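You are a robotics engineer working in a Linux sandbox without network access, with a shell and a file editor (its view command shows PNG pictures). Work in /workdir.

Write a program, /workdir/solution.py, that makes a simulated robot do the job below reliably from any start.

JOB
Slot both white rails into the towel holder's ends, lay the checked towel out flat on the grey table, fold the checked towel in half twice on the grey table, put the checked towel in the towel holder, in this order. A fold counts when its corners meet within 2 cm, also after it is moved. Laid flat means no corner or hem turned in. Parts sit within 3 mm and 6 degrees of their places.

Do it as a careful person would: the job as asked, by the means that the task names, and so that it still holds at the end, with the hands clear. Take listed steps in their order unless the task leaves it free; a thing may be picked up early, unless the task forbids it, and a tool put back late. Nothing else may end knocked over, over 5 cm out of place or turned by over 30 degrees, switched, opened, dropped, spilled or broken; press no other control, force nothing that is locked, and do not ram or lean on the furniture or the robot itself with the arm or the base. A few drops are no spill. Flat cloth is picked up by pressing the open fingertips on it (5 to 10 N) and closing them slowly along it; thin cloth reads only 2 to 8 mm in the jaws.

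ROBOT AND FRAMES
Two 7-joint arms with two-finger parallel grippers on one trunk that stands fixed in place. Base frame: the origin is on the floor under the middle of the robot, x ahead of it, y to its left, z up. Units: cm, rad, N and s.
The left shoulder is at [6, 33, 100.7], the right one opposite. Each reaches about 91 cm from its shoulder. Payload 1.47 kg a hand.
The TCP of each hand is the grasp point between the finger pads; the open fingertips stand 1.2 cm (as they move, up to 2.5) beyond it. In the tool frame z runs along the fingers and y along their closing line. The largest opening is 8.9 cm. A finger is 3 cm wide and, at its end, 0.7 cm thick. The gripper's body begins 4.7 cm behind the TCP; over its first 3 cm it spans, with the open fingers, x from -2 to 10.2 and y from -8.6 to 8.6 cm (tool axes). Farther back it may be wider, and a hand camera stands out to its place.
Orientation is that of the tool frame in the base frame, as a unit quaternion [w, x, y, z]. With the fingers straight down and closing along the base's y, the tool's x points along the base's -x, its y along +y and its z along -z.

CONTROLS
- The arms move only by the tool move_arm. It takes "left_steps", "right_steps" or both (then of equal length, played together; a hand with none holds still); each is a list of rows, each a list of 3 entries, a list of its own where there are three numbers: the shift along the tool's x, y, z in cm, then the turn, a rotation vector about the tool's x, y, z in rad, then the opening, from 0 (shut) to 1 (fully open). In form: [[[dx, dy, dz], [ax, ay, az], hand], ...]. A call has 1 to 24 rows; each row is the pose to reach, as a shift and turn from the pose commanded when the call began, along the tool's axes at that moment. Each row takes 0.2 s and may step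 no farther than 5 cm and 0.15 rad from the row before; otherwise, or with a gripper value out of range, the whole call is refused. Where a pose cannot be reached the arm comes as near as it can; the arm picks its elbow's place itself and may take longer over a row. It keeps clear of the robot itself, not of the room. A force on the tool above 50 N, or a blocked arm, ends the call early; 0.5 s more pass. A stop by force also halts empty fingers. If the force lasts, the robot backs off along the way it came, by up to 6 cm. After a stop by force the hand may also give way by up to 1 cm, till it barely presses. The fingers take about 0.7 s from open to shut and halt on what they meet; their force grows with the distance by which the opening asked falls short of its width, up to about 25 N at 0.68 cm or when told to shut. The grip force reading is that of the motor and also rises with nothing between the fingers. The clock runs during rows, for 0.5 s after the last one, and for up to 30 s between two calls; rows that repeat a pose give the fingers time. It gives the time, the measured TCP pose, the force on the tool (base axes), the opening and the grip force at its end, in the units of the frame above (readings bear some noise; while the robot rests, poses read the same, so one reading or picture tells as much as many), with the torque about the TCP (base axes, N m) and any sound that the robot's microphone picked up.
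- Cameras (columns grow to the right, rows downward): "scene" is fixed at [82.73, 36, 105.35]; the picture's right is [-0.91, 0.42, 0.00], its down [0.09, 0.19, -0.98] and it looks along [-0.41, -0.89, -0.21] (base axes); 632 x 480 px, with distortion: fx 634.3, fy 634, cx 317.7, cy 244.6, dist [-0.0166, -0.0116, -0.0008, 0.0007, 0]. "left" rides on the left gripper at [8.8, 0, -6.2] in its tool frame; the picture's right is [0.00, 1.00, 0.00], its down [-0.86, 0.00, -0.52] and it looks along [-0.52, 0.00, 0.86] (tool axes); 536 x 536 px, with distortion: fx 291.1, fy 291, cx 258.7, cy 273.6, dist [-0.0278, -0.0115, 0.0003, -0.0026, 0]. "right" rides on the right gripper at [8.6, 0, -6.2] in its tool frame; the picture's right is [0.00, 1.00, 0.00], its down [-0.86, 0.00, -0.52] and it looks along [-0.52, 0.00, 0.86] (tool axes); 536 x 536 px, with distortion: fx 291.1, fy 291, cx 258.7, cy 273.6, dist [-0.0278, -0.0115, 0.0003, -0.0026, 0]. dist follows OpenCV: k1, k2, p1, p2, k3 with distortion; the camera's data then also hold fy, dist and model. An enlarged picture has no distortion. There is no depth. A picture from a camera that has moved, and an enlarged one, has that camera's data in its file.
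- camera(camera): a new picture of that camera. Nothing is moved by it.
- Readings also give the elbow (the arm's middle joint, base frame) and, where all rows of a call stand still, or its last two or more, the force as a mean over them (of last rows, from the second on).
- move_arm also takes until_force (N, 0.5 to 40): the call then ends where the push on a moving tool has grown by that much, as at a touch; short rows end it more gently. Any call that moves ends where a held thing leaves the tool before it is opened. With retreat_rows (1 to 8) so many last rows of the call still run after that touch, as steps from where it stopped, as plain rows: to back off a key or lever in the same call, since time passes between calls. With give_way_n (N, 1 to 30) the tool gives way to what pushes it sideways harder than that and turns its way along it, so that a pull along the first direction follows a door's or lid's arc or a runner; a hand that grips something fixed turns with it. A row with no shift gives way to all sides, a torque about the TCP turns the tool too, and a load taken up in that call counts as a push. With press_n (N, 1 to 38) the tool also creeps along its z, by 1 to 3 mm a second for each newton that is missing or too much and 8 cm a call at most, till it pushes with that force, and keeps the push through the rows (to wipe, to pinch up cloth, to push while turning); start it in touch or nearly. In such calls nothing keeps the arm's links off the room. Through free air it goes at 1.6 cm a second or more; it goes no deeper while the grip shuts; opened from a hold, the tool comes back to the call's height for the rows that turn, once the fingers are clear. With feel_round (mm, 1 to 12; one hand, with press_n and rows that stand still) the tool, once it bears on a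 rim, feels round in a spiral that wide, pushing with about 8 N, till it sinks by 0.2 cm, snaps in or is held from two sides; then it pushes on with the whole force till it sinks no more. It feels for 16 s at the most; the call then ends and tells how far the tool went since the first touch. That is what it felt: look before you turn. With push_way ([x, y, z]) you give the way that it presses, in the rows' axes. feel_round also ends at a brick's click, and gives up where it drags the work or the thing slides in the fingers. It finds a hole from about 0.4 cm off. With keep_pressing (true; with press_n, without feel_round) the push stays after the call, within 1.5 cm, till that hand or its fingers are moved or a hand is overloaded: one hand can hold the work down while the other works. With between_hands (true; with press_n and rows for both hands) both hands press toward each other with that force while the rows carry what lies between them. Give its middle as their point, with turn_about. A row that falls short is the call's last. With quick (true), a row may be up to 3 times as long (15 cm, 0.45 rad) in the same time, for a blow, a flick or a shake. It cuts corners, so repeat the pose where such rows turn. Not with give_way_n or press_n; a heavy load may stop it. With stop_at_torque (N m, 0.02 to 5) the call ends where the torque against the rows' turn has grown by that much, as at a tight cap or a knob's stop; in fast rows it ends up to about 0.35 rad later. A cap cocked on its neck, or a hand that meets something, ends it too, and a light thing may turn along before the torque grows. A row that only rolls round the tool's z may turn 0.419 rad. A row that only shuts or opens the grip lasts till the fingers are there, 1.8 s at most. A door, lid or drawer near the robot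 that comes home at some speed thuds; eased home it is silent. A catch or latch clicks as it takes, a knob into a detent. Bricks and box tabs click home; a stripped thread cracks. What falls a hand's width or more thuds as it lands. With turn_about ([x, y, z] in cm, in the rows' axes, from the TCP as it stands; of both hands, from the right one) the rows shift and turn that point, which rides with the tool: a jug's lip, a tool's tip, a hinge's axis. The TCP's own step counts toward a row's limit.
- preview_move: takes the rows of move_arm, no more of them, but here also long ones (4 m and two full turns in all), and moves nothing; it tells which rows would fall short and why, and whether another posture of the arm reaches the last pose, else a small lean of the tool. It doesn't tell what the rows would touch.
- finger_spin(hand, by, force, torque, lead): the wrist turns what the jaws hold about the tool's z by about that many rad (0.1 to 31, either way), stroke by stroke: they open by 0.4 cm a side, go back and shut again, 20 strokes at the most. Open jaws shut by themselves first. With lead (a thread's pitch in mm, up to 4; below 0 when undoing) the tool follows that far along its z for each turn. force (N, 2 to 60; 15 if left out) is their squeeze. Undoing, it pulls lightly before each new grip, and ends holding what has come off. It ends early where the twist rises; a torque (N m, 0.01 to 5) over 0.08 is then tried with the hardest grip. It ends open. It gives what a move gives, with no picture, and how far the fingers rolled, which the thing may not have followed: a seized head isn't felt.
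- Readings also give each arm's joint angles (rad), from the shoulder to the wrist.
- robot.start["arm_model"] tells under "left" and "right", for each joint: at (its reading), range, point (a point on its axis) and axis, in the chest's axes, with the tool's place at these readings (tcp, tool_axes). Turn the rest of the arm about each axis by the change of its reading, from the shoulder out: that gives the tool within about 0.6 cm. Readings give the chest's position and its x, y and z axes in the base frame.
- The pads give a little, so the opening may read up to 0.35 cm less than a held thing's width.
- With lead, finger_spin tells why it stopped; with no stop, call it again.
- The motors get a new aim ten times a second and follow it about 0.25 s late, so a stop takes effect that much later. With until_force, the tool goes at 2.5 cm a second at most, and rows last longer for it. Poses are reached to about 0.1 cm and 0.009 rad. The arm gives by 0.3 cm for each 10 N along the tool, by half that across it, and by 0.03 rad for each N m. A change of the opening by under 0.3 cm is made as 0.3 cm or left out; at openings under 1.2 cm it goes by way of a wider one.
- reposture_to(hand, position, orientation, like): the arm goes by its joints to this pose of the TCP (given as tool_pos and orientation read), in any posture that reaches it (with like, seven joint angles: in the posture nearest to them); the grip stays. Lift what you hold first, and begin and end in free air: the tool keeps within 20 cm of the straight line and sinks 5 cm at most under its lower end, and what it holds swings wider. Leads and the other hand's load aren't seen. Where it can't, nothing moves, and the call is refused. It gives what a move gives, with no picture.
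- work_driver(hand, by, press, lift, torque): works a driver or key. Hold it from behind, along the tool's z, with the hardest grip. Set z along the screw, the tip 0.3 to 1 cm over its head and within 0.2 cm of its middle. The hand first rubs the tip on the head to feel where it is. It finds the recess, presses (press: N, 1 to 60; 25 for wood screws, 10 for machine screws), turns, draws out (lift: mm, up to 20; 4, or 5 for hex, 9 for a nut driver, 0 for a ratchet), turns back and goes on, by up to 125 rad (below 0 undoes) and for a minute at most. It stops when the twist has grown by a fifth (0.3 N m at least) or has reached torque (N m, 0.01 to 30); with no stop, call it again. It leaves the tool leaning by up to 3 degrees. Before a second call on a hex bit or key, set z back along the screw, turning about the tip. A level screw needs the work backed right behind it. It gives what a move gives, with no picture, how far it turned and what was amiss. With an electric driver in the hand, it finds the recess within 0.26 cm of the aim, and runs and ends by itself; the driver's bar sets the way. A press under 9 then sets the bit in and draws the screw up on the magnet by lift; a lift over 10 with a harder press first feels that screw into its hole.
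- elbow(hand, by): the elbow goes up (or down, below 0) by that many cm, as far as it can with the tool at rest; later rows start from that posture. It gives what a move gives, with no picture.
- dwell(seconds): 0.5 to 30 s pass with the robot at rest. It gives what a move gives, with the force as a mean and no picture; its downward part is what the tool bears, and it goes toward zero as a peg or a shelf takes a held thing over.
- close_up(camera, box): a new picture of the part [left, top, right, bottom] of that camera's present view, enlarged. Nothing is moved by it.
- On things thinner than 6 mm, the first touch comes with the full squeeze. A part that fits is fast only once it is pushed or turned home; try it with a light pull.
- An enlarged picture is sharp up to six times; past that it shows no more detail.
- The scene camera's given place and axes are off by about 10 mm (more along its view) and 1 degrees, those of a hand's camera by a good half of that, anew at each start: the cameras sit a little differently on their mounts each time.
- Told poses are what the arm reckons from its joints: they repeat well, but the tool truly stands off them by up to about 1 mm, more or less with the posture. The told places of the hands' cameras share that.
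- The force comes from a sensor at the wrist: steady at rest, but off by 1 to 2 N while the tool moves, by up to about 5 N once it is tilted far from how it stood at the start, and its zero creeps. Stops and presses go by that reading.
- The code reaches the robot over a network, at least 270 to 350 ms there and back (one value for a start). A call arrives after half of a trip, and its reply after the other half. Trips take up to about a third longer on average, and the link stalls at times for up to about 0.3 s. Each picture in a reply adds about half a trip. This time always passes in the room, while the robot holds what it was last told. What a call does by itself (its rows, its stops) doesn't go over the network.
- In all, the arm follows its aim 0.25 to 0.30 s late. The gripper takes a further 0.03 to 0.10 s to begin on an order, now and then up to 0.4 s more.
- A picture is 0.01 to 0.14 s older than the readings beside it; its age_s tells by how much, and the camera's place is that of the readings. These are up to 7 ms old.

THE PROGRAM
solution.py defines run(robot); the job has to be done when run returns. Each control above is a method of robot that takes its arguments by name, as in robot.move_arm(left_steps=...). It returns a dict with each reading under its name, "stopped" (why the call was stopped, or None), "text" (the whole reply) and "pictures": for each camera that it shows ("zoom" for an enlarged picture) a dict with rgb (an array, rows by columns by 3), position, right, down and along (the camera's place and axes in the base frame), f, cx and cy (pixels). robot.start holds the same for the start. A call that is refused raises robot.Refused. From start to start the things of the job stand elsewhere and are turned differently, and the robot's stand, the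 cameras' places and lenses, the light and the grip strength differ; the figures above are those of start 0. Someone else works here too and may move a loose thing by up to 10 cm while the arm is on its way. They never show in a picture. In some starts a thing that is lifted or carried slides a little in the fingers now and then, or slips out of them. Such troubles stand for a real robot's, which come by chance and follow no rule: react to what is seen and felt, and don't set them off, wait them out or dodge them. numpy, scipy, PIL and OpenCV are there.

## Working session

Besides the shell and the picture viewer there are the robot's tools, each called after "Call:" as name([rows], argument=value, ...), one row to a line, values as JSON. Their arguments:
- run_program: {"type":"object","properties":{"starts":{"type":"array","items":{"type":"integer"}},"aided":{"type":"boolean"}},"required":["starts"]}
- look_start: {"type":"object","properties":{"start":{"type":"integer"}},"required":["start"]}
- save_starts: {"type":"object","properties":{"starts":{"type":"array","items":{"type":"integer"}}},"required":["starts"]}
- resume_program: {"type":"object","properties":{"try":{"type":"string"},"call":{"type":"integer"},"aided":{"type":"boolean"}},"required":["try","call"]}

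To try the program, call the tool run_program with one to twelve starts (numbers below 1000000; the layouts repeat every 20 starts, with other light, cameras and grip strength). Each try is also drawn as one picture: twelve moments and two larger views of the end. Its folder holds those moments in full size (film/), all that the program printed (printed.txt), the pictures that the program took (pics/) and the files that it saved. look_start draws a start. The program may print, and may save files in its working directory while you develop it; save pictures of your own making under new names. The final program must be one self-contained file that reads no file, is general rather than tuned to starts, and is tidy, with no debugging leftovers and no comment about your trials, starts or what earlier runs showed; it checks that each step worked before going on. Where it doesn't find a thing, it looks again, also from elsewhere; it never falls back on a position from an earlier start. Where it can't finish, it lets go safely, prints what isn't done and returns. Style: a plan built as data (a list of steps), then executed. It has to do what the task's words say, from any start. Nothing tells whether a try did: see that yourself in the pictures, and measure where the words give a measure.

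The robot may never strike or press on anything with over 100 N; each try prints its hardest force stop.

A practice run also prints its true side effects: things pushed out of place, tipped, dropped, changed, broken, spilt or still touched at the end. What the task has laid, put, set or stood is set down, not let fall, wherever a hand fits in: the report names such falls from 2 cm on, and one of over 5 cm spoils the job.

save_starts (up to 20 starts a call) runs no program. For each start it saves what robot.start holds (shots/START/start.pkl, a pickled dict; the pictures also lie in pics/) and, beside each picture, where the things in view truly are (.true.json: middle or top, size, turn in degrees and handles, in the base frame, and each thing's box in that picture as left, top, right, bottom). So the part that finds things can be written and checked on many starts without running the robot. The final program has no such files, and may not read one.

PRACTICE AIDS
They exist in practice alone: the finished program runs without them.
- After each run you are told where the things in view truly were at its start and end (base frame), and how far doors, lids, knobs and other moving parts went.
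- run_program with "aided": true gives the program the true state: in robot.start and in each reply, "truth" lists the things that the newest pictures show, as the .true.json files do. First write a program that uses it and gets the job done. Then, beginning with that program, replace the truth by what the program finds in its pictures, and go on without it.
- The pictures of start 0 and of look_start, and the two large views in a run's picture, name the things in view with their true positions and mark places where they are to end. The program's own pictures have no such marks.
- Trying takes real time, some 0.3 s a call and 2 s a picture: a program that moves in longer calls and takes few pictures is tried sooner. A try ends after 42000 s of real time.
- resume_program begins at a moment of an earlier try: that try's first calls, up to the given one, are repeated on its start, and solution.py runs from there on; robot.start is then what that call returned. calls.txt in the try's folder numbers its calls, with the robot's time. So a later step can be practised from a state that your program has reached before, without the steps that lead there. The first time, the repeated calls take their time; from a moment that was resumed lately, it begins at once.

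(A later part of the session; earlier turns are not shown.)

```bash
cd /workdir; cat src/60_towel.py
```

```text
# ---------------------------------------------------------------- spreading the towel

SIDE = {"left": 1, "right": -1}
PRESS = 7.0
CORNER_GAP = 4.2
HOVER_Z = TABLE_Z + 9
CORNER_DROP = 53.0
HANG_Z = TABLE_Z + 50
HEM_INSET, SIDE_INSET = 1.4, 3.0
CLOSEST_LOW, CLOSEST_HIGH = 22.0, 13.0
Needs = collections.namedtuple("Needs", "turns zones spans")
LANE = Needs((-0.05, 0.55), (("anything", 7, (24, 24, 17, 17)), ("tall things", 3, (9, 33, 21, 21))),
             ((SHOULDER["left"], (22, 12), 46, 74), (SHOULDER["right"], (22, -12), 46, 74)))


class TowelHands:
    """The ways in which the hands take cloth up and let it go."""

    def __init__(self, arms):
        self.arms = arms

    @staticmethod
    def pair(spot, half, z, turn, gap=0.0, lean=0.0):
        """Both hands side by side across a spot, their fingertips at height z and leant so far ahead."""
        return {hand: fingertips_at(hand, at_height(spot.at(0, SIDE[hand] * half), z), spot.angle + turn, gap,
                                    lean * heading(spot.angle)) for hand in HANDS}

    def work_jaws(self, gaps, shifts, **options):
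        """Takes the jaws through these openings; each hand's shift is shared out over the way from open to shut."""
        start = {hand: (self.arms.pos(hand), self.arms.axes(hand)) for hand in shifts}
        self.arms.play([{hand: (pos + at_height(shifts[hand], 0) * (gap - gaps[0]) / (gaps[-1] - gaps[0]), axes, gap)
                         for hand, (pos, axes) in start.items()} for gap in gaps], **options)

    def touch(self, places, gap, **descent):
        """Sets the open fingertips on the cloth. places maps hands to a point and a yaw."""
        def over(z):
            return {hand: fingertips_at(hand, at_height(point, z), yaw, gap) for hand, (point, yaw) in places.items()}

        self.arms.go(over(HOVER_Z), rest=1)
        self.arms.go(over(TABLE_Z + 0.4), step=1.2, **descent)

    def gather(self, hands, gap, shifts=None):
        """Presses the fingertips down and closes them along the cloth."""
        arms = self.arms
        self.work_jaws([gap, *np.linspace(gap, 1.4, 6), 0.0], shifts or dict.fromkeys(hands, (0, 0)), press_n=PRESS)
        log("pinch", [(hand, arms.fingertips(hand), arms.width(hand), arms.force(hand)[2], arms.here(hand).lean) for hand in hands])
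        if min(arms.width(hand) for hand in hands) < 0.17:
            self.release(hands, gap, shifts and {hand: -shift for hand, shift in shifts.items()})
            raise Missed("a pinch caught too little cloth")
        arms.holding |= set(hands)

    def pinch(self, places, gap, shifts=None, **descent):
        self.touch(places, gap, **descent)
        self.gather(list(places), gap, shifts)

    def move(self, *legs, **options):
        """Moves with cloth in the jaws, and makes sure that it is still there."""
        whole_way = self.arms.go(*legs, **options)
        log("  moved", self.arms.readings["t"], [(hand, self.arms.fingertips(hand), self.arms.width(hand)) for hand in sorted(self.arms.holding)])
        if any(self.arms.width(hand) < 0.07 for hand in self.arms.holding):
            raise Slipped("the towel has left the jaws")
        return whole_way

    def release(self, hands, gap=CORNER_GAP, shifts=None, **options):
        self.arms.holding -= set(hands)
        self.work_jaws([0.0, *np.linspace(1.5, gap, 4), gap], shifts or dict.fromkeys(hands, (0, 0)), **options)
        self.raise_hands(hands)

    def raise_hands(self, hands, z=HOVER_Z + 6):
        arms = self.arms
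        arms.go({hand: arms.shifted(hand, np.array([0, 0, max(0.0, z - arms.fingertips(hand)[2])])) for hand in hands})

    def span(self):
        return np.linalg.norm(self.arms.fingertips("left") - self.arms.fingertips("right"))

    def tauten(self, spot, z, widest):
        """Draws the hands apart till the cloth between them pulls; gives half of a span that is just short of that."""
        self.move(self.pair(spot, widest, z, PI), step=0.5, until_force=4)
        log("taut", self.span(), self.arms.force("left"), self.arms.force("right"))
        return self.span() / 2 - 0.5

    def shake(self, way):
        """Shakes the hanging towel this way and back, so that corners caught in its folds fall out."""
        start = {hand: (self.arms.pos(hand), self.arms.axes(hand)) for hand in self.arms.holding}
        truth('scene')
        self.arms.play([{hand: (pos + at_height(swing * way, 0), axes, 0.0) for hand, (pos, axes) in start.items()}
                        for swing in (10, 0) * 4 + (0,) * 6], quick=True)
        truth('scene')


class Spreader(TowelHands):
    """Finds the towel, opens it out and lays it flat."""

    def __init__(self, arms, eye):
        super().__init__(arms)
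        self.eye = eye
        self.holder = self.table = self.lane = self.where = self.trail = self.tail = self.cloth = None
        self.strung_out = False

    def survey(self, holder):
        """Finds the towel and the free part of the table, and chooses the lane in which it is to lie."""
        middle = np.array([52.0, holder.centre[1] + 40])
        views = [self.eye.look(middle + [0, aside], 55) for aside in (-10, 14)]
        self.holder, self.table = holder, Table(views, middle, holder)
        self.lane = next(self.table.spots(*LANE))
        self.where = self.lane.centre

    def observe(self, distance=46, z=CLOTH_Z):
        """The whole towel as seen from above; it is looked for all round where it was last."""
        self.arms.go({"left": PARKED["left"]})
        others = [self.lane.centre, self.holder.centre[:2], self.lane.at(-10, 25), self.lane.at(20), self.lane.at(-20)]
        for _ in range(8):
            try:
                view = self.eye.look(self.where, distance)
                cloth = Cloth(view, self.where, z)
                dump("cloth", (view, self.where))
            except Trouble:
                if not others:
                    raise
                self.where, distance = others.pop(0), 55
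                continue
            self.where = cloth.centre
            if cloth.whole:
                self.cloth = cloth
                log("cloth", cloth.centre, cloth.area, [round(c.flaw, 1) for c in cloth.corners()[:4]])
                return cloth
            distance = min(distance + 5, 58)
        raise Trouble("the towel could not be brought into view")

    def glance(self, point):
        """The towel near a point, seen from the right while the left hand holds it."""
        self.arms.go({"right": fingertips_at("right", at_height(point + [0, -2], TABLE_Z + 22), PI / 2, FULL_GAP)}, rest=1)
        view = self.eye.snap()
        dump("cloth", (view, point))
        return Cloth(view, point)

    def corner_grips(self, hand, corner, depth):
        """The ways to pinch a corner, each a cost, a point and a yaw. The jaws close along an edge, as the weave runs."""
        for (along, across), half_turns in itertools.product((corner.edges, corner.edges[::-1]), (0, 1)):
            point = corner.tip + depth * (SIDE_INSET * along + HEM_INSET * across)
            yaw = nearest_turn(angle_of(along) - PI / 2 + half_turns * PI, easy_yaw(hand, point), 2 * PI)
            aim = fingertips_at(hand, at_height(point, TABLE_Z), yaw, CORNER_GAP)
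            tight = 1 - self.table.room(Spot(point, yaw).border(10.5, 4, 7.5, 7.5), "tall things").min()
            far = stretch(hand, aim.pos, orientation(yaw, aim.lean)) - WRIST_RANGE
            yield (0.15 * (yaw - easy_yaw(hand, point))**2 + 1.5 * np.linalg.norm(aim.lean)**2 + max(tight, 0) +
                   max(far, 0) + max(2 - self.table.room(point), 0)), point, yaw

    def pinch_corner(self, hand, corners, look_again):
        """Pinches the handiest of the corners; after a miss it looks again and reaches deeper."""
        for depth in (1.1, 1.4, 1.7):
            _, point, yaw = min(((2 * corner.flaw + cost, point, yaw) for corner in corners or look_again()
                                 for cost, point, yaw in self.corner_grips(hand, corner, depth)), key=lambda way: way[0])
            with contextlib.suppress(Missed):
                return self.pinch({hand: (point, yaw)}, CORNER_GAP)
            corners = None
        raise Trouble("the towel's corner cannot be pinched")

    def tips(self, hand, point, z):
        return {hand: fingertips_at(hand, at_height(point, z), self.lane.angle + PI, 0.0)}

    def nearest(self, ahead, half, least):
        """The place along the lane, no nearer than ahead, that keeps both hands so far from their shoulders."""
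        while any(np.linalg.norm(self.lane.at(ahead, SIDE[hand] * half) - SHOULDER[hand][:2]) < least for hand in HANDS):
            ahead += 1
        return ahead

    def fetch(self, cloth):
        """Brings a towel that has fallen in or by the holder back to the lane."""
        arms = self.arms
        points, depth = cloth.chart.points[cloth.mask], ndimage.distance_transform_edt(cloth.mask)[cloth.mask]
        to_rim = abs((abs(self.holder.to_local(at_height(points, TABLE_Z))[:, :2]) - HOLDER_SIZE[:2] / 2).max(1))
        point = points[np.argmax(np.minimum(depth * cloth.chart.cell, 4) + np.minimum(to_rim, 8))]
        self.pinch({"right": (point, closing_yaw("right", point, heading(self.holder.angle)))}, 6.0, until_force=5)
        self.move({"right": arms.shifted("right", np.array([0, 0, 45]))}, self.tips("right", self.lane.at(12, -5), TABLE_Z + 45), step=3)
        self.put_down()

    def heap_corners(self):
        """The corners of the towel as it lies. If it has been strung out, the end that hung lowest is a true one."""
        cloth = self.observe()
        if (abs(self.holder.to_local(at_height(cloth.centre, TABLE_Z))[:2]) < HOLDER_SIZE[:2] / 2 + 6).all():
            self.fetch(cloth)
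            cloth = self.observe()
        self.arms.go({"right": PARKED["right"]})
        corners, tail = cloth.corners(), cloth.tip_toward(-heading(self.lane.angle))
        return corners + [replace(tail, flaw=min(tail.flaw, 1.0) if self.strung_out else 9.0)]

    def find_tail(self):
        self.tail = self.glance(self.trail.at(-29)).tip_toward(-heading(self.trail.angle))
        log("tail", self.tail.tip, self.tail.flaw, np.linalg.norm(self.tail.tip - self.trail.centre))
        truth()
        return [self.tail]

    def hang_by_corner(self):
        """Hangs the towel from a corner, and lowers it so that the opposite corner brushes along the table."""
        self.pinch_corner("left", None, self.heap_corners)
        self.strung_out = False
        self.trail = line = Spot(self.lane.at(-9, -3), self.lane.angle + 1.1).moved(26)
        self.move({"left": self.arms.shifted("left", np.array([0, 0, 12]))},
                  self.tips("left", line.at(-39), TABLE_Z + CORNER_DROP + 3), step=3, rest=1)
        self.shake(-outward("left", line.at(-39)))
        self.move(self.tips("left", line.at(-37), TABLE_Z + CORNER_DROP), self.tips("left", line.at(-22), TABLE_Z + CORNER_DROP - 6),
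                  self.tips("left", line.centre, TABLE_Z + 28), step=2.5)
        if np.linalg.norm(self.find_tail()[0].tip - line.centre) < 21:
            raise Trouble("the towel does not hang to its full length")

    def stretch_diagonal(self):
        """Takes the opposite corner too, and stretches the towel so that the other two corners hang apart."""
        spot = self.lane.moved(self.nearest(-21, 11, CLOSEST_LOW) + 15)
        self.pinch_corner("right", [self.tail], self.find_tail)
        self.move({"right": self.arms.shifted("right", np.array([0, 0, 8]))}, self.pair(spot, 18, TABLE_Z + 32, PI), step=3)
        half = self.tauten(spot, TABLE_Z + 32, 26)
        self.move(self.pair(spot.moved(9), half, TABLE_Z + 30, PI), step=2, rest=3)
        self.move(self.pair(spot.moved(7), half, TABLE_Z + 27, PI), self.pair(spot.moved(-3), half, TABLE_Z + 22, PI),
                  self.pair(spot.moved(-14), half, TABLE_Z + 11, PI), step=2.5)
        self.move(self.tips("right", spot.at(-15, -11), TABLE_Z + 2), step=2.5)
        self.release(["right"])
        self.where = spot.at(3, half - 16)

    def next_corners(self):
        cloth = self.glance(self.where)
        corners = [corner for corner in cloth.corners() if np.linalg.norm(corner.tip - self.where) < 10]
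        truth()
        log("next corner", [(c.tip, c.flaw) for c in cloth.corners()[:3]], self.where)
        if not corners:
            raise Trouble("no corner lies beside the held one")
        return corners

    def lay_roughly(self):
        """Takes the corner next to the left hand's, and lays the towel down so that its other end lies open."""
        self.pinch_corner("right", None, self.next_corners)
        self.move({"right": self.arms.shifted("right", np.array([0, 0, 10]))}, self.pair(self.lane.moved(-5), 10.5, TABLE_Z + 22, PI), step=3)
        self.lay_back(self.hang_by_hem(10.5))

    def hang_by_hem(self, half):
        """Lifts the towel clear by both hands, stretches it and shakes it out; gives half the hands' span."""
        spot = self.lane.moved(-8)
        self.move(self.pair(spot, half, HANG_Z, PI), step=3)
        half = self.tauten(spot, HANG_Z, 14.5)
        self.move(self.pair(spot, half, HANG_Z, PI))
        self.shake(-heading(spot.angle))
        return half

    def lay_back(self, half):
        """Lays the hanging towel down toward the robot; what does not fit in the lane piles up at its near end."""
        lane = self.lane
        start = max(ahead for ahead in range(-20, 27) if all(
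            np.linalg.norm(lane.at(ahead, SIDE[hand] * half) - SHOULDER[hand][:2]) < 78 for hand in HANDS))
        run = min(start - 21 - self.nearest(-26, half, CLOSEST_LOW), 36.5)
        path = [(start - 1, 46.5), (start - 15, 38.5), (start - 15 - run, 38.5 - run), (start - 15 - run + min(36.5 - run, 6), 2)]
        self.move(self.pair(lane.moved(start), half, HANG_Z, PI), step=2.5, rest=3)
        truth('scene')
        self.move(*[self.pair(lane.moved(ahead), half, TABLE_Z + height, PI) for ahead, height in path], step=2.5)
        self.release(HANDS)
        self.where = lane.at(start - 12 - run / 2)

    def lay_away(self, half):
        """Lays the hanging towel down away from the robot, in the direction in which the held hem points."""
        start = self.nearest(-32, half, CLOSEST_HIGH)
        end = max(start + 51, 22)

        def along(*path):
            return [self.pair(self.lane.moved(ahead), half, TABLE_Z + height, PI) for ahead, height in path]

        self.move(*along((start, HANG_Z - TABLE_Z)), step=2, rest=3)
        truth('scene')
        self.move(*along((start + 2, 46.5), (start + 12, 41), (end - 4, 2.5)), step=2.5)
        self.move(*along((end, 0.6)), step=1.2)
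        self.release(HANDS, shifts={hand: SIDE[hand] * CORNER_GAP / 2 * left_of(heading(self.lane.angle)) for hand in HANDS})
        self.where = self.lane.at(end - 22)

    def relay(self, cloth):
        """Lifts the towel by its far end. If that is an open hem it is laid out; else it is turned end for end."""
        corners = {hand: cloth.tip_toward(heading(self.lane.angle + SIDE[hand] * PI / 4)) for hand in HANDS}
        across = corners["left"].tip - corners["right"].tip
        spot = Spot((corners["left"].tip + corners["right"].tip) / 2, angle_of(across) - PI / 2)
        if np.linalg.norm(across) < 25 or math.cos(spot.angle - self.lane.angle) < 0.8:
            raise Trouble("the towel's far end does not lie open")
        edges = {hand: corners[hand].edges[::-SIDE[hand]] for hand in HANDS}
        is_hem = np.linalg.norm(across) < TOWEL_WIDTH + 1.5 and all(
            corners[hand].flaw < TRUE_CORNER and abs(edges[hand][0] @ unit(across)) > 0.85 for hand in HANDS)
        log("far end", is_hem, np.linalg.norm(across), [(c.tip, c.flaw) for c in corners.values()])
        places, shifts = {}, {}
        for hand in HANDS:
            hem, side = edges[hand] if is_hem else (-SIDE[hand] * unit(across), -heading(spot.angle))
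            point = corners[hand].tip + (SIDE_INSET * hem + HEM_INSET * side if is_hem else 4 * corners[hand].inward)
            places[hand], shifts[hand] = (point, angle_of(hem) - SIDE[hand] * PI / 2), is_hem * CORNER_GAP / 2 * hem
        self.arms.go(self.pair(spot, np.linalg.norm(across) / 2, HOVER_Z + 12, PI, CORNER_GAP))
        self.pinch(places, CORNER_GAP, shifts=shifts)
        half = min(self.span() / 2, 11)
        self.move(self.pair(spot.moved(-5), half, TABLE_Z + 12, PI), step=3)
        (self.lay_away if is_hem else self.lay_back)(self.hang_by_hem(half))

    def is_flat(self, cloth):
        corners, stray = cloth.quadrangle()
        sides = np.linalg.norm(corners - np.roll(corners, -1, 0), axis=1)
        log("flat?", sides, stray, cloth.area / (TOWEL_LENGTH * TOWEL_WIDTH), corners.ravel())
        return stray < 1.1 and (abs(sides - [TOWEL_LENGTH, TOWEL_WIDTH] * 2) < [1.3, 2.2] * 2).all()

    def lay_flat(self):
        """Lays the towel down again and again, till it is seen to be flat."""
        for _ in range(6):
            cloth = self.observe()
            truth()
            if self.is_flat(cloth):
                return
            with contextlib.suppress(Missed):
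                self.relay(cloth)
        raise Trouble("the towel does not come to lie flat")

    def string_out(self, hand):
        """Lays the towel that hangs from this hand along the lane, so that its lowest end lies open."""
        start = self.nearest(-27, 0, CLOSEST_LOW)
        end = max(ahead for ahead in range(-20, 21) if np.linalg.norm(self.lane.at(ahead) - SHOULDER[hand][:2]) < 82)
        self.move(self.tips(hand, self.lane.at(start), TABLE_Z + CORNER_DROP + 3), step=3, rest=3)
        self.move(*[self.tips(hand, self.lane.at(ahead), TABLE_Z + height)
                    for ahead, height in ((start + 2, CORNER_DROP), (start + 17, CORNER_DROP - 7), (end, 2.5))], step=2.5)
        self.strung_out = True

    def put_down(self):
        """Frees the hands. If one still holds the towel, it first sets it down in the lane."""
        arms = self.arms
        keepers = [hand for hand in HANDS if hand in arms.holding and arms.width(hand) > 0.07][:1]
        arms.holding = set(keepers)
        others = [hand for hand in HANDS if hand not in keepers]
        self.release(others)
        arms.go({hand: PARKED[hand] for hand in others})
        self.where = self.lane.centre
        for hand in keepers:
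            tips = arms.fingertips(hand)
            with contextlib.suppress(Slipped):
                if tips[2] < TABLE_Z + 15 and self.table.room(tips) > 0:
                    self.move({hand: arms.shifted(hand, np.array([0, 0, TABLE_Z + 2.5 - tips[2]]))}, step=2.5)
                else:
                    self.string_out(hand)
            self.release([hand])
```

```bash
cd /workdir; cat src/70_folds.py src/90_plan.py; cat dev/log.py dev/build.sh dev/h8.py dev/which.py dev/k2.py
```

```text
# ---------------------------------------------------------------- folding and stowing the towel

CREASE_GAP, CREASE_INSET = 4.8, 1.8
RIDGE_LIFT = 4.0
SCOOP_DEPTH, SCOOP_OUTSIDE, SCOOP_TILT = 4.4, 1.5, 0.06
BRUSH = 7.0
TRY = {"yaw": 0.0, "lean": 0.35, "gap": 4.8, "brush": 7.0, "stow_lean": 0.45}


@dataclass
class Fold:
    """How a fold is made: the hands pinch the crease at both ends, lift it and lay it down toward the robot.

    turn is the hands' yaw against the way ahead; landing tells what the place needs where the towel is laid.
    """
    turn: float
    landing: Needs


FIRST_FOLD = Fold(PI / 2, Needs(
    (0.5, 1.1),
    (("anything", 3.5, (12, 15, 17, 17)), ("low things", 2, (18, 0, 18, 17)), ("tall things", 2, (22, 20, 25, 17))),
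    ((SHOULDER["left"], (10, 0), 40, 67), (SHOULDER["right"], (-10, 0), 34, 67), (SHOULDER["right"], (-19, 15), 28, 99),
     (np.zeros(2), (-19, 15), 28, 99), (SHOULDER["left"], (19, 15), 40, 72), (SHOULDER["right"], (19, -15), 40, 72))))
SECOND_FOLD = Fold(3 * PI / 2, Needs(
    (-0.35, 0.1),
    (("anything", 5, (9, 12, 14, 12)), ("low things", 2, (16, 0, 13, 13)), ("tall things", 2, (19, 9, 13, 21))),
    ((SHOULDER["left"], (15, 10), 40, 68), (SHOULDER["right"], (15, -10), 40, 68), (SHOULDER["left"], (-8, 10), 44, 99),
     (SHOULDER["right"], (-8, -10), 38, 99), (np.zeros(2), (-8, 0), 38, 99))))


class Folder(TowelHands):
    """Folds the flat towel twice and carries it to the holder."""

    def __init__(self, arms, spreader, work):
        super().__init__(arms)
        self.spreader, self.work = spreader, work
        self.landing = self.crease = self.half = self.flap = self.turn = None

    def find_crease(self, fold, skew=0.0):
        """Finds the line that halves the towel's long sides; gives where the hands are to pinch it, along those sides."""
        corners = self.spreader.cloth.quadrangle()[0]
        ends, sides = (corners[[0, 2]] + corners[[1, 3]]) / 2, corners[[0, 3]] - corners[[1, 2]]
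        self.crease = Spot(ends.mean(0), nearest_turn(angle_of(ends[1] - ends[0]) - PI / 2, 0))
        self.half = np.linalg.norm(ends[1] - ends[0]) / 2 - CREASE_INSET
        self.flap = np.linalg.norm(sides, axis=1).mean() / 2
        self.turn = fold.turn + nearest_turn(angle_of(sides.sum(0)) - self.crease.angle, 0) + skew
        log("crease", self.crease.centre, math.degrees(self.crease.angle), "skew", 1000 * (self.turn - fold.turn - skew), 1000 * skew)
        self.arms.go(self.pair(self.crease, self.half + 4, HOVER_Z + 12, self.turn, CREASE_GAP))
        return {hand: (self.crease.at(0, SIDE[hand] * self.half), self.crease.angle + self.turn) for hand in HANDS}

    def pinch_single(self):
        self.pinch(self.find_crease(FIRST_FOLD, TRY["yaw"]), CREASE_GAP)
        truth('scene')

    def pinch_double(self):
        """Raises a ridge in both layers from the edge where they are joined, and then pinches it at the hems."""
        places = self.find_crease(SECOND_FOLD)
        self.pinch({"right": places["right"]}, CREASE_GAP)
        span = 2 * self.half - 3
        lifted = self.crease.at(0, span - math.sqrt(span**2 - RIDGE_LIFT**2) - self.half)
        self.move({"right": fingertips_at("right", at_height(lifted, TABLE_Z + 0.3 + RIDGE_LIFT), places["right"][1], 0.0)}, step=1.4)
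        self.pinch({"left": places["left"]}, TRY["gap"])
        truth('scene')

    def fold_path(self, landing):
        """The legs that carry the hanging towel to a landing, and those that brush it down there."""
        crease, drop, lean = self.crease, self.flap - 1.2, TRY["lean"]

        def at(spot, height, lean=0.0):
            return self.pair(spot, self.half, TABLE_Z + height, self.turn, 0.0, lean)

        end = landing.moved(-drop / 2)
        start = end.moved(drop + BRUSH + 1)
        way = [Spot(crease.centre + share * (start.centre - crease.centre), crease.angle + share * (start.angle - crease.angle))
               for share in np.linspace(0, 1, 5)]
        return ([at(spot, drop + 4) for spot in way],
                [at(end.moved(drop + BRUSH), drop + 1.2), at(end.moved(drop - 4), drop - 3.5, lean / 3),
                 at(end.moved(3), 3, lean), at(end, 1, lean)])

    def fold(self, fold):
        """Lifts the pinched crease and lays the towel down at the best place that the arms can follow it to."""
        landings = list(self.spreader.table.spots(*fold.landing))
        self.landing = next((spot for spot in landings if self.arms.can_go(*sum(self.fold_path(spot), []))), landings[0])
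        log("landing", self.landing.centre, math.degrees(self.landing.angle))
        carry, brush = self.fold_path(self.landing)
        self.move(carry[0], step=2.5)
        truth('scene')
        self.move(*carry[1:], step=2, rest=3)
        truth('scene')
        self.move(*brush, step=2)
        self.withdraw(HANDS)
        self.spreader.where = self.landing.centre

    def withdraw(self, hands, gap=1.6):
        """Opens the jaws a little and draws the fingers back off the cloth."""
        arms = self.arms
        arms.holding.clear()
        arms.go({hand: arms.shifted(hand, 0, gap) for hand in hands})
        with contextlib.suppress(OutOfReach):
            arms.go({hand: arms.shifted(hand, -6 * arms.axes(hand)[:, 2]) for hand in hands}, step=1)
            arms.go({hand: fingertips_at(hand, at_height(arms.fingertips(hand), HOVER_Z + 8), arms.here(hand).yaw, gap) for hand in hands})

    def check(self, length, width, z):
        cloth = self.spreader.observe(36, z)
        corners, stray = cloth.quadrangle()
        sides = np.linalg.norm(corners - np.roll(corners, -1, 0), axis=1)
        box = cloth.chart.box_round(cloth.mask)
        log("folded", sides, stray, box[2:], corners.ravel())
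        truth()
        if stray > 3 or box[2] > length + 3 or box[3] > width + 3:
            raise Trouble("the towel's corners do not meet")

    def closed_edge(self):
        """The middle of the folded towel's short edge where all layers are joined, facing inward, and the towel's length."""
        corners = self.spreader.cloth.quadrangle()[0]
        ends = sorted((corners[[1, 3]] + corners[[2, 0]]) / 2, key=lambda end: self.landing.locate(end)[1])
        return Spot(ends[0], angle_of(ends[1] - ends[0])), np.linalg.norm(ends[1] - ends[0])

    def stow_path(self, turn, angle):
        """The legs that lift the folded towel, carry it over the holder and brush it down in there, pointing this way."""
        edge, length = self.closed_edge()
        drop, brush, lean = length - SCOOP_DEPTH, TRY["brush"], TRY["stow_lean"]
        end = Spot(self.work.holder.centre[:2], angle).moved(SCOOP_DEPTH - length / 2)

        def at(spot, z, lean=0.0):
            return {"right": fingertips_at("right", at_height(spot.centre, z), spot.angle + turn, 0.0, lean * heading(spot.angle))}

        return ([at(edge.moved(SCOOP_DEPTH + 4), TABLE_Z + 9), at(edge.moved(length - 2), RIM_Z + drop + 5)],
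                [at(end.moved(drop + brush), RIM_Z + drop + 5)],
                [at(end.moved(drop + brush), FLOOR_Z + drop + 0.5 * brush + 0.5), at(end.moved(drop - 4), FLOOR_Z + drop - 2, lean / 3),
                 at(end.moved(3), FLOOR_Z + 3.8, lean), at(end, FLOOR_Z + 1.8, lean)])

    def choose_stow(self):
        """The hand's yaw against the towel's length, and the way the towel is to point in the holder."""
        edge, holder, ways = self.closed_edge()[0], self.work.holder, []
        for turn, angle in itertools.product((PI / 2, -PI / 2), (holder.angle, holder.angle + PI)):
            aims = [leg["right"] for part in self.stow_path(turn, angle) for leg in part]
            twist = max(abs(nearest_turn(aim.yaw - easy_yaw("right", aim.pos), 0, 2 * PI)) for aim in aims)
            spans = [np.linalg.norm((aim.pos - WRIST_BACK * orientation(aim.yaw, aim.lean)[:, 2] - SHOULDER["right"])[:2]) for aim in aims[2:]]
            tight = 1 - self.spreader.table.room(Spot(edge.centre, edge.angle + turn).border(10.5, 4, 9, 9), "tall things").min()
            ways.append((twist**2 + 20 * max(twist - 2.3, 0) + excess(np.array(spans), 32, 62).max()**2 / 30 + 3 * max(tight, 0), turn, angle))
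        log("stow ways", ways)
        return min(ways)[1:]

    def scoop(self, turn):
        """Gathers all layers at the closed edge into the right hand: one finger pins them, the other comes from outside."""
        arms, gap, edge = self.arms, SCOOP_DEPTH + SCOOP_OUTSIDE, self.closed_edge()[0]
        inward, point = heading(edge.angle), edge.at(SCOOP_DEPTH - gap / 2)
        for z, step in ((HOVER_Z, 4.5), (TABLE_Z + 0.7, 1.2)):
            arms.go({"right": fingertips_at("right", at_height(point, z), edge.angle + turn, gap, SCOOP_TILT * inward)}, step=step, rest=1)
        arms.play([{"right": (arms.pos("right"), arms.axes("right"), gap)}] * 4, press_n=PRESS)
        pos, axes = arms.pos("right"), arms.axes("right")
        arms.play([{"right": (pos + at_height(inward * (gap - max(now, 0.8)) / 2, tip_length(now) - tip_length(gap)), axes, now)}
                   for now in [*np.linspace(gap, 1.4, 11)[1:], 0.0]], press_n=PRESS)
        log("scoop", arms.fingertips("right"), arms.width("right"))
        truth('scene')
        if arms.width("right") < 0.44:
            self.release(["right"], gap, {"right": -gap / 2 * inward})
            raise Missed("the jaws did not catch all layers of the folded towel")
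        arms.holding.add("right")

    def take_packet(self):
        self.way = self.choose_stow()
        self.scoop(self.way[0])

    def stow(self):
        lift, carry, brush = self.stow_path(*self.way)
        self.move(*lift, step=2)
        truth('scene')
        self.move(*carry, step=2.5, rest=3)
        truth('scene')
        dump("carry", (self.spreader.eye.snap(), self.work.holder))
        self.move(*brush, step=2)
        truth('scene')
        log("stow force", self.arms.force("right"))
        self.withdraw(["right"], 2.5)
        self.spreader.where = self.work.holder.centre[:2]


# ---------------------------------------------------------------- the plan

@dataclass
class Step:
    """act raises Trouble unless it has worked. The hands are then freed, and it or an earlier step is done again."""
    name: str
    act: Callable
    free_hands: Callable
    back_to: str = None
    tries: int = 4


def park(arms):
    """Opens both hands, lifts them and takes them away from the work."""
    arms.holding.clear()
    for hand in HANDS:
        arms.go({hand: arms.shifted(hand, 0, FULL_GAP)},
                {hand: arms.shifted(hand, np.array([0, 0, max(0.0, PARKED[hand].pos[2] - arms.pos(hand)[2])]))})
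    arms.go(PARKED)


def make_plan(arms):
    eye = Eye(arms)
    work, spreader = HolderWork(arms, eye), Spreader(arms, eye)
    folder = Folder(arms, spreader, work)
    clear, put_down = partial(park, arms), spreader.put_down
    log(keep(arms, eye, work, spreader, folder))
    rails, hang, flat = "find the rails", "hang the towel by a corner", "lay the towel flat"
    check_half, check_quarter = "see that the first fold meets", "see that the second fold meets"
    half, quarter = (TOWEL_WIDTH, TOWEL_LENGTH / 2), (TOWEL_LENGTH / 2, TOWEL_WIDTH / 2)
    return [
        Step("take the hands aside", partial(arms.go, PARKED), clear),
        Step("calibrate the camera", work.calibrate, clear),
        Step(rails, work.inspect, clear),
        Step("slot the first rail", partial(work.fill, 1), clear, rails, 6),
        Step("slot the second rail", partial(work.fill, 2), clear, rails, 6),
        Step("find room on the table", lambda: spreader.survey(work.holder), clear),
        Step(hang, spreader.hang_by_corner, put_down, hang, 8),
        Step("stretch its diagonal", spreader.stretch_diagonal, put_down, hang, 6),
        Step("lay it down by a hem", spreader.lay_roughly, put_down, hang, 6),
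        Step(flat, spreader.lay_flat, put_down, hang, 6),
        Step("pinch its middle", folder.pinch_single, clear, flat),
        Step("fold it in half", partial(folder.fold, FIRST_FOLD), put_down, hang),
        Step(check_half, partial(folder.check, *half, TABLE_Z + 0.4), clear, hang),
        Step("pinch its new middle", folder.pinch_double, put_down, hang),
        Step("fold it in half again", partial(folder.fold, SECOND_FOLD), put_down, hang),
        Step("look at the holder again", work.confirm, clear, rails),
        Step(check_quarter, partial(folder.check, *quarter, TABLE_Z + 0.8), clear, hang),
        Step("take up the folded towel", folder.take_packet, clear, check_quarter),
        Step("lay it in the holder", folder.stow, put_down, hang),
        Step("see that it lies folded in the holder", partial(folder.check, *quarter, FLOOR_Z + 0.8), clear, hang),
        Step("take the hands clear", clear, clear),
    ]


def execute(plan):
    """Works through the plan; gives the steps that are left undone."""
    names, failures, index = [step.name for step in plan], collections.Counter(), 0
    while index < len(plan):
        step = plan[index]
        try:
            log(begin(step))
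            step.act()
            index += 1
        except Trouble as trouble:
            print(f"Could not {step.name}: {trouble}.")
            log("TROUBLE", repr(trouble))
            with contextlib.suppress(Trouble):
                step.free_hands()
            failures[step.name] += 1
            if failures[step.name] == step.tries:
                break
            index = names.index(step.back_to or step.name)
    return plan[index:]


def run(robot):
    arms = Arms(robot)
    undone = execute(make_plan(arms))
    if undone:
        with contextlib.suppress(Trouble):
            park(arms)
        print("Not done: " + "; ".join(step.name for step in undone) + ".")
    else:
        print("The rails are slotted, and the folded towel is in the holder.")


import pickle
LOG = open('log.txt', 'w')
np.set_printoptions(precision=2, suppress=True, linewidth=250, legacy='1.25')
def _r(a): return round(a, 2) if isinstance(a, float) else [_r(b) for b in a] if isinstance(a, (list, tuple)) else a
def log(*a):
    if a and a[0] is not None: print(*map(_r, a), file=LOG, flush=True)
_N = [0]
_KINDS = (View, Body, Spot, Table, Chart, Corner)
def _plain(o):
    if isinstance(o, (list, tuple)): return [_plain(b) for b in o]
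    if isinstance(o, _KINDS): return dict({k: _plain(v) for k, v in o.__dict__.items()}, _class=type(o).__name__)
    return o
def _unplain(o):
    if isinstance(o, list): return [_unplain(b) for b in o]
    if isinstance(o, dict) and '_class' in o:
        x = object.__new__(globals()[o['_class']]); x.__dict__.update({k: _unplain(v) for k, v in o.items() if k != '_class'}); return x
    return o
def dump(name, o):
    _N[0] += 1; pickle.dump(_plain(o), open(f'dump_{_N[0]:02d}_{name}.pkl', 'wb'))
_ARMS = []
_STATE = ['mount', 'holder', 'held', 'filled', 'table', 'lane', 'where', 'tail', 'strung_out', 'trail', 'landing', 'crease', 'half', 'flap', 'turn', 'way']
def keep(*things): _ARMS[:] = things
def begin(step):
    t = _ARMS[0].readings['t']
    log('STEP', step.name, t)
    pickle.dump([{k: _plain(v) for k, v in x.__dict__.items() if k in _STATE} for x in _ARMS[1:]], open(f'state_{t:06.1f}.pkl', 'wb'))
def restore(state):
    for x, d in zip(_ARMS[1:], state): x.__dict__.update({k: _unplain(v) for k, v in d.items()})
def truth(cam='right'):
    r = _ARMS[0].call('camera', camera=cam) if cam == 'scene' else _ARMS[0].readings
    t = [t for t in r.get('truth', []) if t['name'] == 'checked towel']
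    if t:
        C = np.array(t[0]['own_corners'])
        log('   TRUTH', (C - [*C.mean(0)[:2], 74]).round(1).tolist(), C.mean(0)[:2], t[0]['lies_open'], t[0]['top_z'], 'pairs', np.array([np.linalg.norm(C[i] - C[j]) for i, j in ((0, 3), (1, 2), (0, 1), (3, 2), (0, 2), (1, 3))]).round(1))
        return C
#!/bin/bash
# build.sh [dev files appended] | final
cd /workdir
if [ "$1" == final ]; then cat src/*.py | grep -v -E '^\s*(log|dump|truth)\(' > solution.py; else cat src/*.py dev/log.py $@ > solution.py; fi
python3 -c "import ast;ast.parse(open('solution.py').read())"; date
_begin = begin
def begin(step):
    if _ARMS[0].readings['t'] > 600 and ('hang' in step.name or 'rail' in step.name): raise SystemError('time')
    _begin(step)
def run(robot):
    k = layout(robot)
    TRY.update(yaw={2: 0.03, 4: -0.03, 15: 0.03, 18: -0.03}.get(k, 0.0), gap=(4.8, 4.4)[k in (3, 8, 7, 12, 4, 15)], brush=(7.0, 3.5)[k in (6, 8, 1, 12, 2, 4)])
    log('VARIANT', k, TRY)
    arms = Arms(robot)
    plan = make_plan(arms)
    plan = [replace(s, tries=1) if 'fold' in s.name or 'new middle' in s.name or 'in the holder' in s.name else s for s in plan]
    try: print([s.name for s in execute(plan)])
    except SystemError: print('time cap')
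LAYOUTS = {0: [51.0, -52.3], 1: [42.1, -55.4], 2: [44.4, -49.7], 3: [49.5, -47.7], 4: [43.1, -46.6], 5: [48.4, -42.4], 6: [47.6, -45.7], 7: [59.2, -48.1], 8: [55.4, -29.6], 9: [41.6, -49.0], 10: [56.8, -55.3], 11: [55.1, -57.5], 12: [48.4, -33.4], 13: [47.0, -60.3], 14: [48.7, -38.6], 15: [56.2, -51.6], 16: [44.7, -53.3], 17: [52.0, -41.1], 18: [50.9, -49.9], 19: [47.1, -39.7]}
def layout(robot):
    h = [t for t in robot.start['truth'] if t['name'] == 'towel holder' and 'centre' in t][0]['centre'][:2]
    return min(LAYOUTS, key=lambda k: math.dist(LAYOUTS[k], h))
def swing(arms, way, amp, rows, cycles):
    start = {hand: (arms.pos(hand), arms.axes(hand)) for hand in arms.holding}
    xs = [amp * math.sin(2 * PI * (k + 1) / rows) for k in range(rows * cycles)]
    t = arms.readings['t']
    arms.play([{hand: (pos + at_height(x * way, 0), axes, 0.0) for hand, (pos, axes) in start.items()} for x in xs], quick=True)
    log('swing', amp, rows, cycles, arms.readings['t'] - t)
    for _ in range(2): truth('scene')
    arms.call('dwell', seconds=2.0); truth('scene')
def run(robot):
    s, plan, arms, eye, work, spreader, folder = resume(robot)
    arms.holding = {'left'}; arms.gap['left'] = 0.0
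    truth('scene')
    p = np.array([48.0, -14.0])
    spreader.move(spreader.tips('left', p, TABLE_Z + 57), step=3, rest=5)
    truth('scene')
    way = left_of(outward('left', p))
    swing(arms, way, 12, 6, 3)
    swing(arms, way, 12, 5, 4)
    swing(arms, way, 14, 4, 5)
```

```bash
cd /workdir; cat dev/show.sh; for s in 141 142 158; do echo == $s; awk '/STEP pinch its middle/{p=1} p' runs/053_start$s/log.txt | grep -E "STEP|TRUTH|pinch|scoop|folded|TROUBLE" | cut -c1-260 | head -40; done
```

```text
#!/bin/bash
# show.sh rundir [exclude-regex]
grep -v -E "spotted|guess|${2:-zzzz}" /workdir/runs/$1/log.txt | sed 's/array//g; s/[][()]//g; s/,//g' | tr -s ' ' | cut -c1-200
== 141
STEP pinch its middle 417.4
pinch [['left', array([49.07, -3.29, 74.17]), 0.31, 6.7, array([ 0.01, -0.  ])], ['right', array([ 49.02, -32.24,  74.11]), 0.24, 7.0, array([ 0.01, -0.  ])]]
   TRUTH [[-21.7, -17.2, 0.1], [-21.5, 16.3, 0.5], [21.8, 16.9, 0.1], [21.4, -16.1, 0.7]] [ 49.2  -17.62] 0.91 75.9 pairs [43.1 43.3 33.5 33.  55.3 53.8]
STEP fold it in half 433.9
   TRUTH [[-1.2, -16.8, 4.1], [-0.4, 15.9, 3.9], [1.0, 16.7, 3.6], [0.8, -15.9, 4.0]] [ 48.55 -17.83] 0.07 101.5 pairs [ 2.2  1.6 32.7 32.6 33.6 31.8]
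   TRUTH [[7.1, -15.2, 4.5], [-8.4, 13.5, 4.5], [-7.2, 15.2, 4.2], [8.3, -13.6, 4.4]] [66.15 -7.42] 0.07 102.0 pairs [ 2.   2.1 32.6 32.7 33.6 31.8]
STEP see that the first fold meets 455.5
folded [34.08 23.98 33.29 23.64] 1.03 [34.18, 24.22] [ 66.81 -26.7   51.24   3.62  30.1   -7.7   45.61 -37.15]
   TRUTH [[7.5, -15.4, 0.2], [-7.7, 14.4, 0.1], [-7.6, 15.3, 0.3], [7.7, -14.2, 0.9]] [ 58.47 -11.57] 0.52 75.7 pairs [ 1.4  0.9 33.5 33.2 34.2 32.5]
STEP pinch its new middle 464.3
pinch [['right', array([ 39.7 , -21.49,  74.18]), 0.41, 5.6, array([0.01, 0.  ])]]
pinch [['left', array([ 57.58, -12.55,  74.36]), 0.65, 6.9, array([ 0.  , -0.01])]]
   TRUTH [[6.6, -13.6, 0.2], [-6.8, 12.6, 0.1], [-6.5, 13.2, 0.3], [6.6, -12.2, 0.8]] [ 57.88 -11.9 ] 0.44 79.5 pairs [ 1.5  0.7 29.4 28.6 29.8 28.2]
STEP fold it in half again 491.2
   TRUTH [[-0.4, -0.4, 3.4], [-0.5, -0.3, 3.5], [-0.1, 0.6, 3.9], [0.8, 0.0, 5.6]] [ 58.05 -11.82] 0.06 95.3 pairs [2.5 1.1 0.2 2.  1.2 2.5]
   TRUTH [[0.0, -0.5, 4.3], [-0.1, -0.5, 4.4], [-0.9, 0.3, 5.0], [1.0, 0.7, 6.5]] [64.55 -3.8 ] 0.06 95.7 pairs [2.7 1.3 0.2 2.5 1.5 2.7]
STEP look at the holder again 513.0
STEP see that the second fold meets 520.2
folded [23.76 18.79 23.61 16.75] 1.05 [24.38, 18.75] [ 58.05 -27.27  56.69  -3.55  37.99  -5.41  41.36 -28.78]
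   TRUTH [[1.5, -0.3, 0.7], [1.0, -0.7, 0.4], [-0.8, 0.0, 0.1], [-1.9, 0.9, 1.1]] [55.15 -4.12] 0.28 76.9 pairs [3.6 2.  0.7 1.7 2.4 3.4]
STEP take up the folded towel 530.0
scoop [ 49.46 -24.02  74.26] 0.77
   TRUTH [[1.5, -0.3, 0.7], [1.0, -0.7, 0.4], [-0.8, 0.0, 0.1], [-1.9, 0.9, 1.1]] [55.15 -3.93] 0.25 78.6 pairs [3.6 2.  0.7 1.7 2.4 3.4]
STEP lay it in the holder 542.2
   TRUTH [[0.9, 0.5, 8.2], [0.5, 0.1, 8.5], [-0.6, -1.5, 7.8], [-0.9, 1.0, 8.1]] [53.98 -5.38] 0.06 106.3 pairs [1.9 2.1 0.6 2.5 2.5 1.7]
   TRUTH [[0.3, -1.0, 8.5], [-0.0, -0.3, 8.8], [-1.3, 1.0, 8.2], [1.1, 0.3, 8.5]] [ 55.52 -64.9 ] 0.06 106.7 pairs [1.5 1.9 0.8 2.5 2.6 1.3]
   TRUTH [[0.0, -1.1, 1.1], [-0.5, -0.2, 1.0], [-0.2, 0.7, 0.9], [0.6, 0.5, 1.9]] [ 53.58 -64.22] 0.25 79.5 pairs [1.9 1.  1.  1.3 1.8 1.6]
STEP see that it lies folded in the holder 566.6
folded [23.88 18.18 24.74 17.93] 0.91 [26.82, 18.96] [ 56.07 -47.59  32.5  -43.75  30.77 -61.85  55.24 -65.5 ]
   TRUTH [[0.0, -1.1, 1.1], [-0.5, -0.2, 1.0], [-0.2, 0.7, 0.9], [0.6, 0.5, 1.9]] [ 53.58 -64.22] 0.26 77.5 pairs [1.9 1.  1.  1.3 1.8 1.6]
TROUBLE Trouble("the towel's corners do not meet")
== 142
STEP pinch its middle 538.2
pinch [['left', array([55.52,  2.25, 74.12]), 0.25, 6.7, array([ 0., -0.])], ['right', array([ 50.95, -26.42,  74.12]), 0.32, 6.8, array([ 0., -0.])]]
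   TRUTH [[-24.4, -13.2, 0.6], [-18.1, 18.3, 2.3], [23.9, 13.8, 0.1], [18.7, -19.0, 0.2]] [ 53.53 -12.22] 0.91 76.3 pairs [43.5 42.3 32.2 33.2 55.3 52.4]
STEP fold it in half 555.9
   TRUTH [[-3.1, -15.9, 3.8], [1.3, 15.1, 4.2], [3.4, 16.6, 3.7], [-1.5, -15.7, 3.9]] [ 51.72 -11.97] 0.07 101.5 pairs [ 1.6  2.6 31.3 32.7 33.1 30.9]
   TRUTH [[13.1, -10.0, 4.6], [-13.1, 7.7, 4.7], [-13.6, 10.5, 4.2], [13.5, -8.3, 4.6]] [59.78  7.17] 0.08 102.3 pairs [ 1.7  2.9 31.6 33.  33.7 31. ]
STEP see that the first fold meets 577.7
folded [33.86 23.33 33.33 23.64] 0.56 [34.13, 23.96] [ 69.21  -8.08  41.19  10.94  28.36  -8.54  55.76 -27.52]
   TRUTH [[13.9, -8.9, 0.2], [-13.3, 7.1, 0.1], [-14.0, 10.3, 0.6], [13.5, -8.4, 0.9]] [55.12  0.63] 0.51 75.7 pairs [ 0.9  3.3 31.6 33.3 33.9 31. ]
STEP pinch its new middle 585.9
pinch [['right', array([ 43.15, -16.44,  74.15]), 0.5, 5.7, array([0.01, 0.  ])]]
pinch [['left', array([54.36, -0.17, 74.39]), 0.68, 7.0, array([0., 0.])]]
   TRUTH [[12.3, -8.0, 0.1], [-11.8, 6.1, 0.1], [-12.4, 9.3, 0.7], [11.9, -7.4, 0.8]] [55.  -0.1] 0.44 79.4 pairs [ 1.   3.3 27.9 29.5 30.2 27.3]
STEP fold it in half again 617.4
   TRUTH [[0.1, 0.1, 3.7], [-0.1, -0.3, 5.0], [-1.0, 0.7, 4.1], [0.8, -0.4, 4.5]] [54.65  1.22] 0.06 95.1 pairs [1.2 1.6 1.4 2.1 1.3 1. ]
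   TRUTH [[0.1, 0.0, 4.1], [0.2, -0.4, 5.4], [-1.2, 0.2, 4.7], [0.9, 0.2, 5.1]] [64.8  -0.25] 0.06 95.3 pairs [1.3 1.6 1.4 2.1 1.4 0.9]
STEP look at the holder again 635.8
STEP see that the second fold meets 639.6
folded [22.65 16.77 23.71 17.38] 0.34 [23.75, 17.54] [ 40.04   1.35  39.14 -21.29  55.83 -23.04  57.41   0.62]
   TRUTH [[0.8, 0.0, 0.9], [0.6, -0.5, 0.6], [-1.1, 0.2, 0.1], [-0.2, 0.1, 1.2]] [56.62  0.55] 0.26 75.6 pairs [1.  1.9 0.6 1.4 2.1 1.2]
STEP take up the folded towel 649.5
scoop [ 47.85 -18.11  74.28] 0.86
   TRUTH [[0.8, 0.1, 0.9], [0.6, -0.4, 0.6], [-1.1, 0.2, 0.1], [-0.3, 0.1, 1.2]] [56.6   1.25] 0.24 77.2 pairs [1.1 1.9 0.6 1.4 2.1 1.2]
STEP lay it in the holder 660.8
   TRUTH [[1.3, -0.1, 7.8], [-0.0, 0.3, 8.0], [-1.0, -1.4, 7.1], [-0.2, 1.2, 7.9]] [54.62 -0.7 ] 0.06 104.7 pairs [2.  2.2 1.4 2.8 2.7 0.9]
   TRUTH [[1.1, -0.5, 8.0], [0.0, 0.4, 8.2], [-1.2, -1.0, 7.3], [0.0, 1.2, 8.1]] [ 54.97 -36.85] 0.06 105.1 pairs [2.1 2.1 1.4 2.7 2.5 0.9]
   TRUTH [[1.5, 0.3, 1.3], [0.4, 0.5, 1.4], [-1.4, -2.2, 1.0], [-0.6, 1.3, 1.8]] [ 53.88 -39.55] 0.25 78.5 pairs [2.4 3.4 1.1 3.8 3.9 1.3]
STEP see that it lies folded in the holder 681.9
folded [23.46 17.25 25.16 18.36] 1.1 [25.49, 18.66] [ 37.56 -34.38  32.76 -57.35  49.46 -61.69  55.68 -37.31]
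   TRUTH [[1.5, 0.3, 1.3], [0.4, 0.5, 1.4], [-1.4, -2.2, 1.0], [-0.6, 1.3, 1.8]] [ 53.88 -39.55] 0.27 77.2 pairs [2.4 3.4 1.1 3.8 3.9 1.3]
STEP take the hands clear 686.0
== 158
STEP pinch its middle 320.6
pinch [['left', array([55.47,  7.29, 74.15]), 0.25, 6.3, array([ 0.01, -0.01])], ['right', array([ 53.19, -21.3 ,  74.11]), 0.37, 6.9, array([ 0.01, -0.  ])]]
   TRUTH [[20.4, -18.5, 0.2], [22.8, 14.5, 0.1], [-20.2, 18.8, 0.2], [-22.8, -14.7, 0.1]] [54.45 -7.17] 0.92 76.3 pairs [43.4 43.2 33.1 33.6 55.1 54.1]
STEP fold it in half 339.3
   TRUTH [[-1.2, -16.4, 3.9], [1.9, 15.7, 3.8], [1.1, 16.7, 3.8], [-1.8, -15.9, 3.8]] [53.8  -7.18] 0.06 101.6 pairs [ 0.8  1.3 32.2 32.7 33.2 31.8]
   TRUTH [[10.5, -13.3, 4.6], [-8.3, 13.5, 4.4], [-9.8, 13.9, 4.4], [7.7, -14.2, 4.2]] [68.05 -1.52] 0.08 102.1 pairs [ 3.1  1.6 32.8 33.1 34.  32. ]
STEP see that the first fold meets 359.9
folded [33.5  23.52 33.31 23.72] 0.58 [34.0, 24.02] [ 69.28 -20.26  51.28   7.99  31.42  -4.61  49.15 -32.8 ]
   TRUTH [[9.1, -14.2, 0.5], [-8.7, 13.9, 0.2], [-9.2, 14.2, 0.1], [8.6, -14.0, 0.2]] [60.15 -6.42] 0.52 75.4 pairs [ 0.6  0.6 33.3 33.3 33.8 32.8]
STEP pinch its new middle 367.7
pinch [['right', array([ 41.94, -17.76,  74.19]), 0.53, 5.9, array([0., 0.])]]
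pinch [['left', array([58.95, -7.17, 74.28]), 0.53, 5.7, array([ 0.  , -0.01])]]
   TRUTH [[8.1, -12.8, 0.3], [-7.5, 12.6, 0.2], [-8.1, 13.0, 0.1], [7.6, -12.9, 0.1]] [59.62 -7.03] 0.44 79.4 pairs [ 0.5  0.7 29.8 30.3 30.5 29.6]
STEP fold it in half again 394.6
   TRUTH [[0.5, -0.5, 4.0], [-0.4, 0.6, 4.1], [-0.1, 0.0, 3.5], [0.0, -0.2, 3.6]] [60.   -6.83] 0.06 95.1 pairs [0.7 0.9 1.4 0.2 0.9 1. ]
   TRUTH [[0.5, 0.1, 4.4], [-0.8, 0.1, 4.7], [0.0, -0.1, 4.0], [0.2, -0.1, 4.1]] [66.75  2.3 ] 0.05 95.1 pairs [0.5 1.2 1.4 0.2 0.7 1.3]
STEP look at the holder again 413.8
STEP see that the second fold meets 418.4
folded [23.37 16.83 23.19 16.63] 0.45 [24.16, 17.09] [ 42.29   7.79  37.56 -15.1   54.04 -18.52  58.53   4.23]
   TRUTH [[0.5, 0.0, 0.5], [-1.4, 0.4, 0.1], [0.3, -0.2, 0.1], [0.6, -0.2, 0.3]] [58.2  4.3] 0.26 75.8 pairs [0.3 1.8 2.  0.4 0.5 2.1]
STEP take up the folded towel 428.1
scoop [ 46.68 -12.79  74.39] 0.78
   TRUTH [[0.5, 0.0, 0.5], [-1.4, 0.4, 0.1], [0.3, -0.2, 0.1], [0.5, -0.3, 0.3]] [58.27  3.97] 0.22 78.0 pairs [0.4 1.8 2.  0.3 0.5 2. ]
STEP lay it in the holder 439.7
   TRUTH [[2.0, 2.1, 11.1], [-2.7, -1.9, 7.8], [0.2, -0.2, 9.8], [0.4, 0.2, 10.0]] [58.38  4.35] 0.06 105.2 pairs [2.7 3.9 7.  0.5 3.2 4.3]
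   TRUTH [[2.6, 0.6, 11.2], [-2.9, 0.8, 7.9], [-0.2, -0.7, 9.9], [0.3, -0.7, 10.2]] [ 73.05 -45.6 ] 0.05 105.2 pairs [2.8 3.7 6.4 0.6 3.3 4.2]
   TRUTH [[0.0, -1.4, 1.5], [0.1, 2.8, 1.0], [-0.1, -0.5, 0.9], [-0.1, -0.9, 1.1]] [ 65.17 -51.7 ] 0.24 79.5 pairs [0.6 3.3 4.2 0.4 1.1 3.7]
STEP see that it lies folded in the holder 462.1
folded [23.5  17.15 23.69 17.72] 1.57 [24.8, 18.3] [ 57.64 -36.42  36.99 -47.65  45.35 -62.63  66.42 -51.82]
   TRUTH [[0.0, -1.4, 1.5], [0.1, 2.8, 1.0], [-0.1, -0.5, 0.9], [-0.1, -0.9, 1.1]] [ 65.17 -51.7 ] 0.27 77.0 pairs [0.6 3.3 4.2 0.4 1.1 3.7]
STEP take the hands clear 465.3
```

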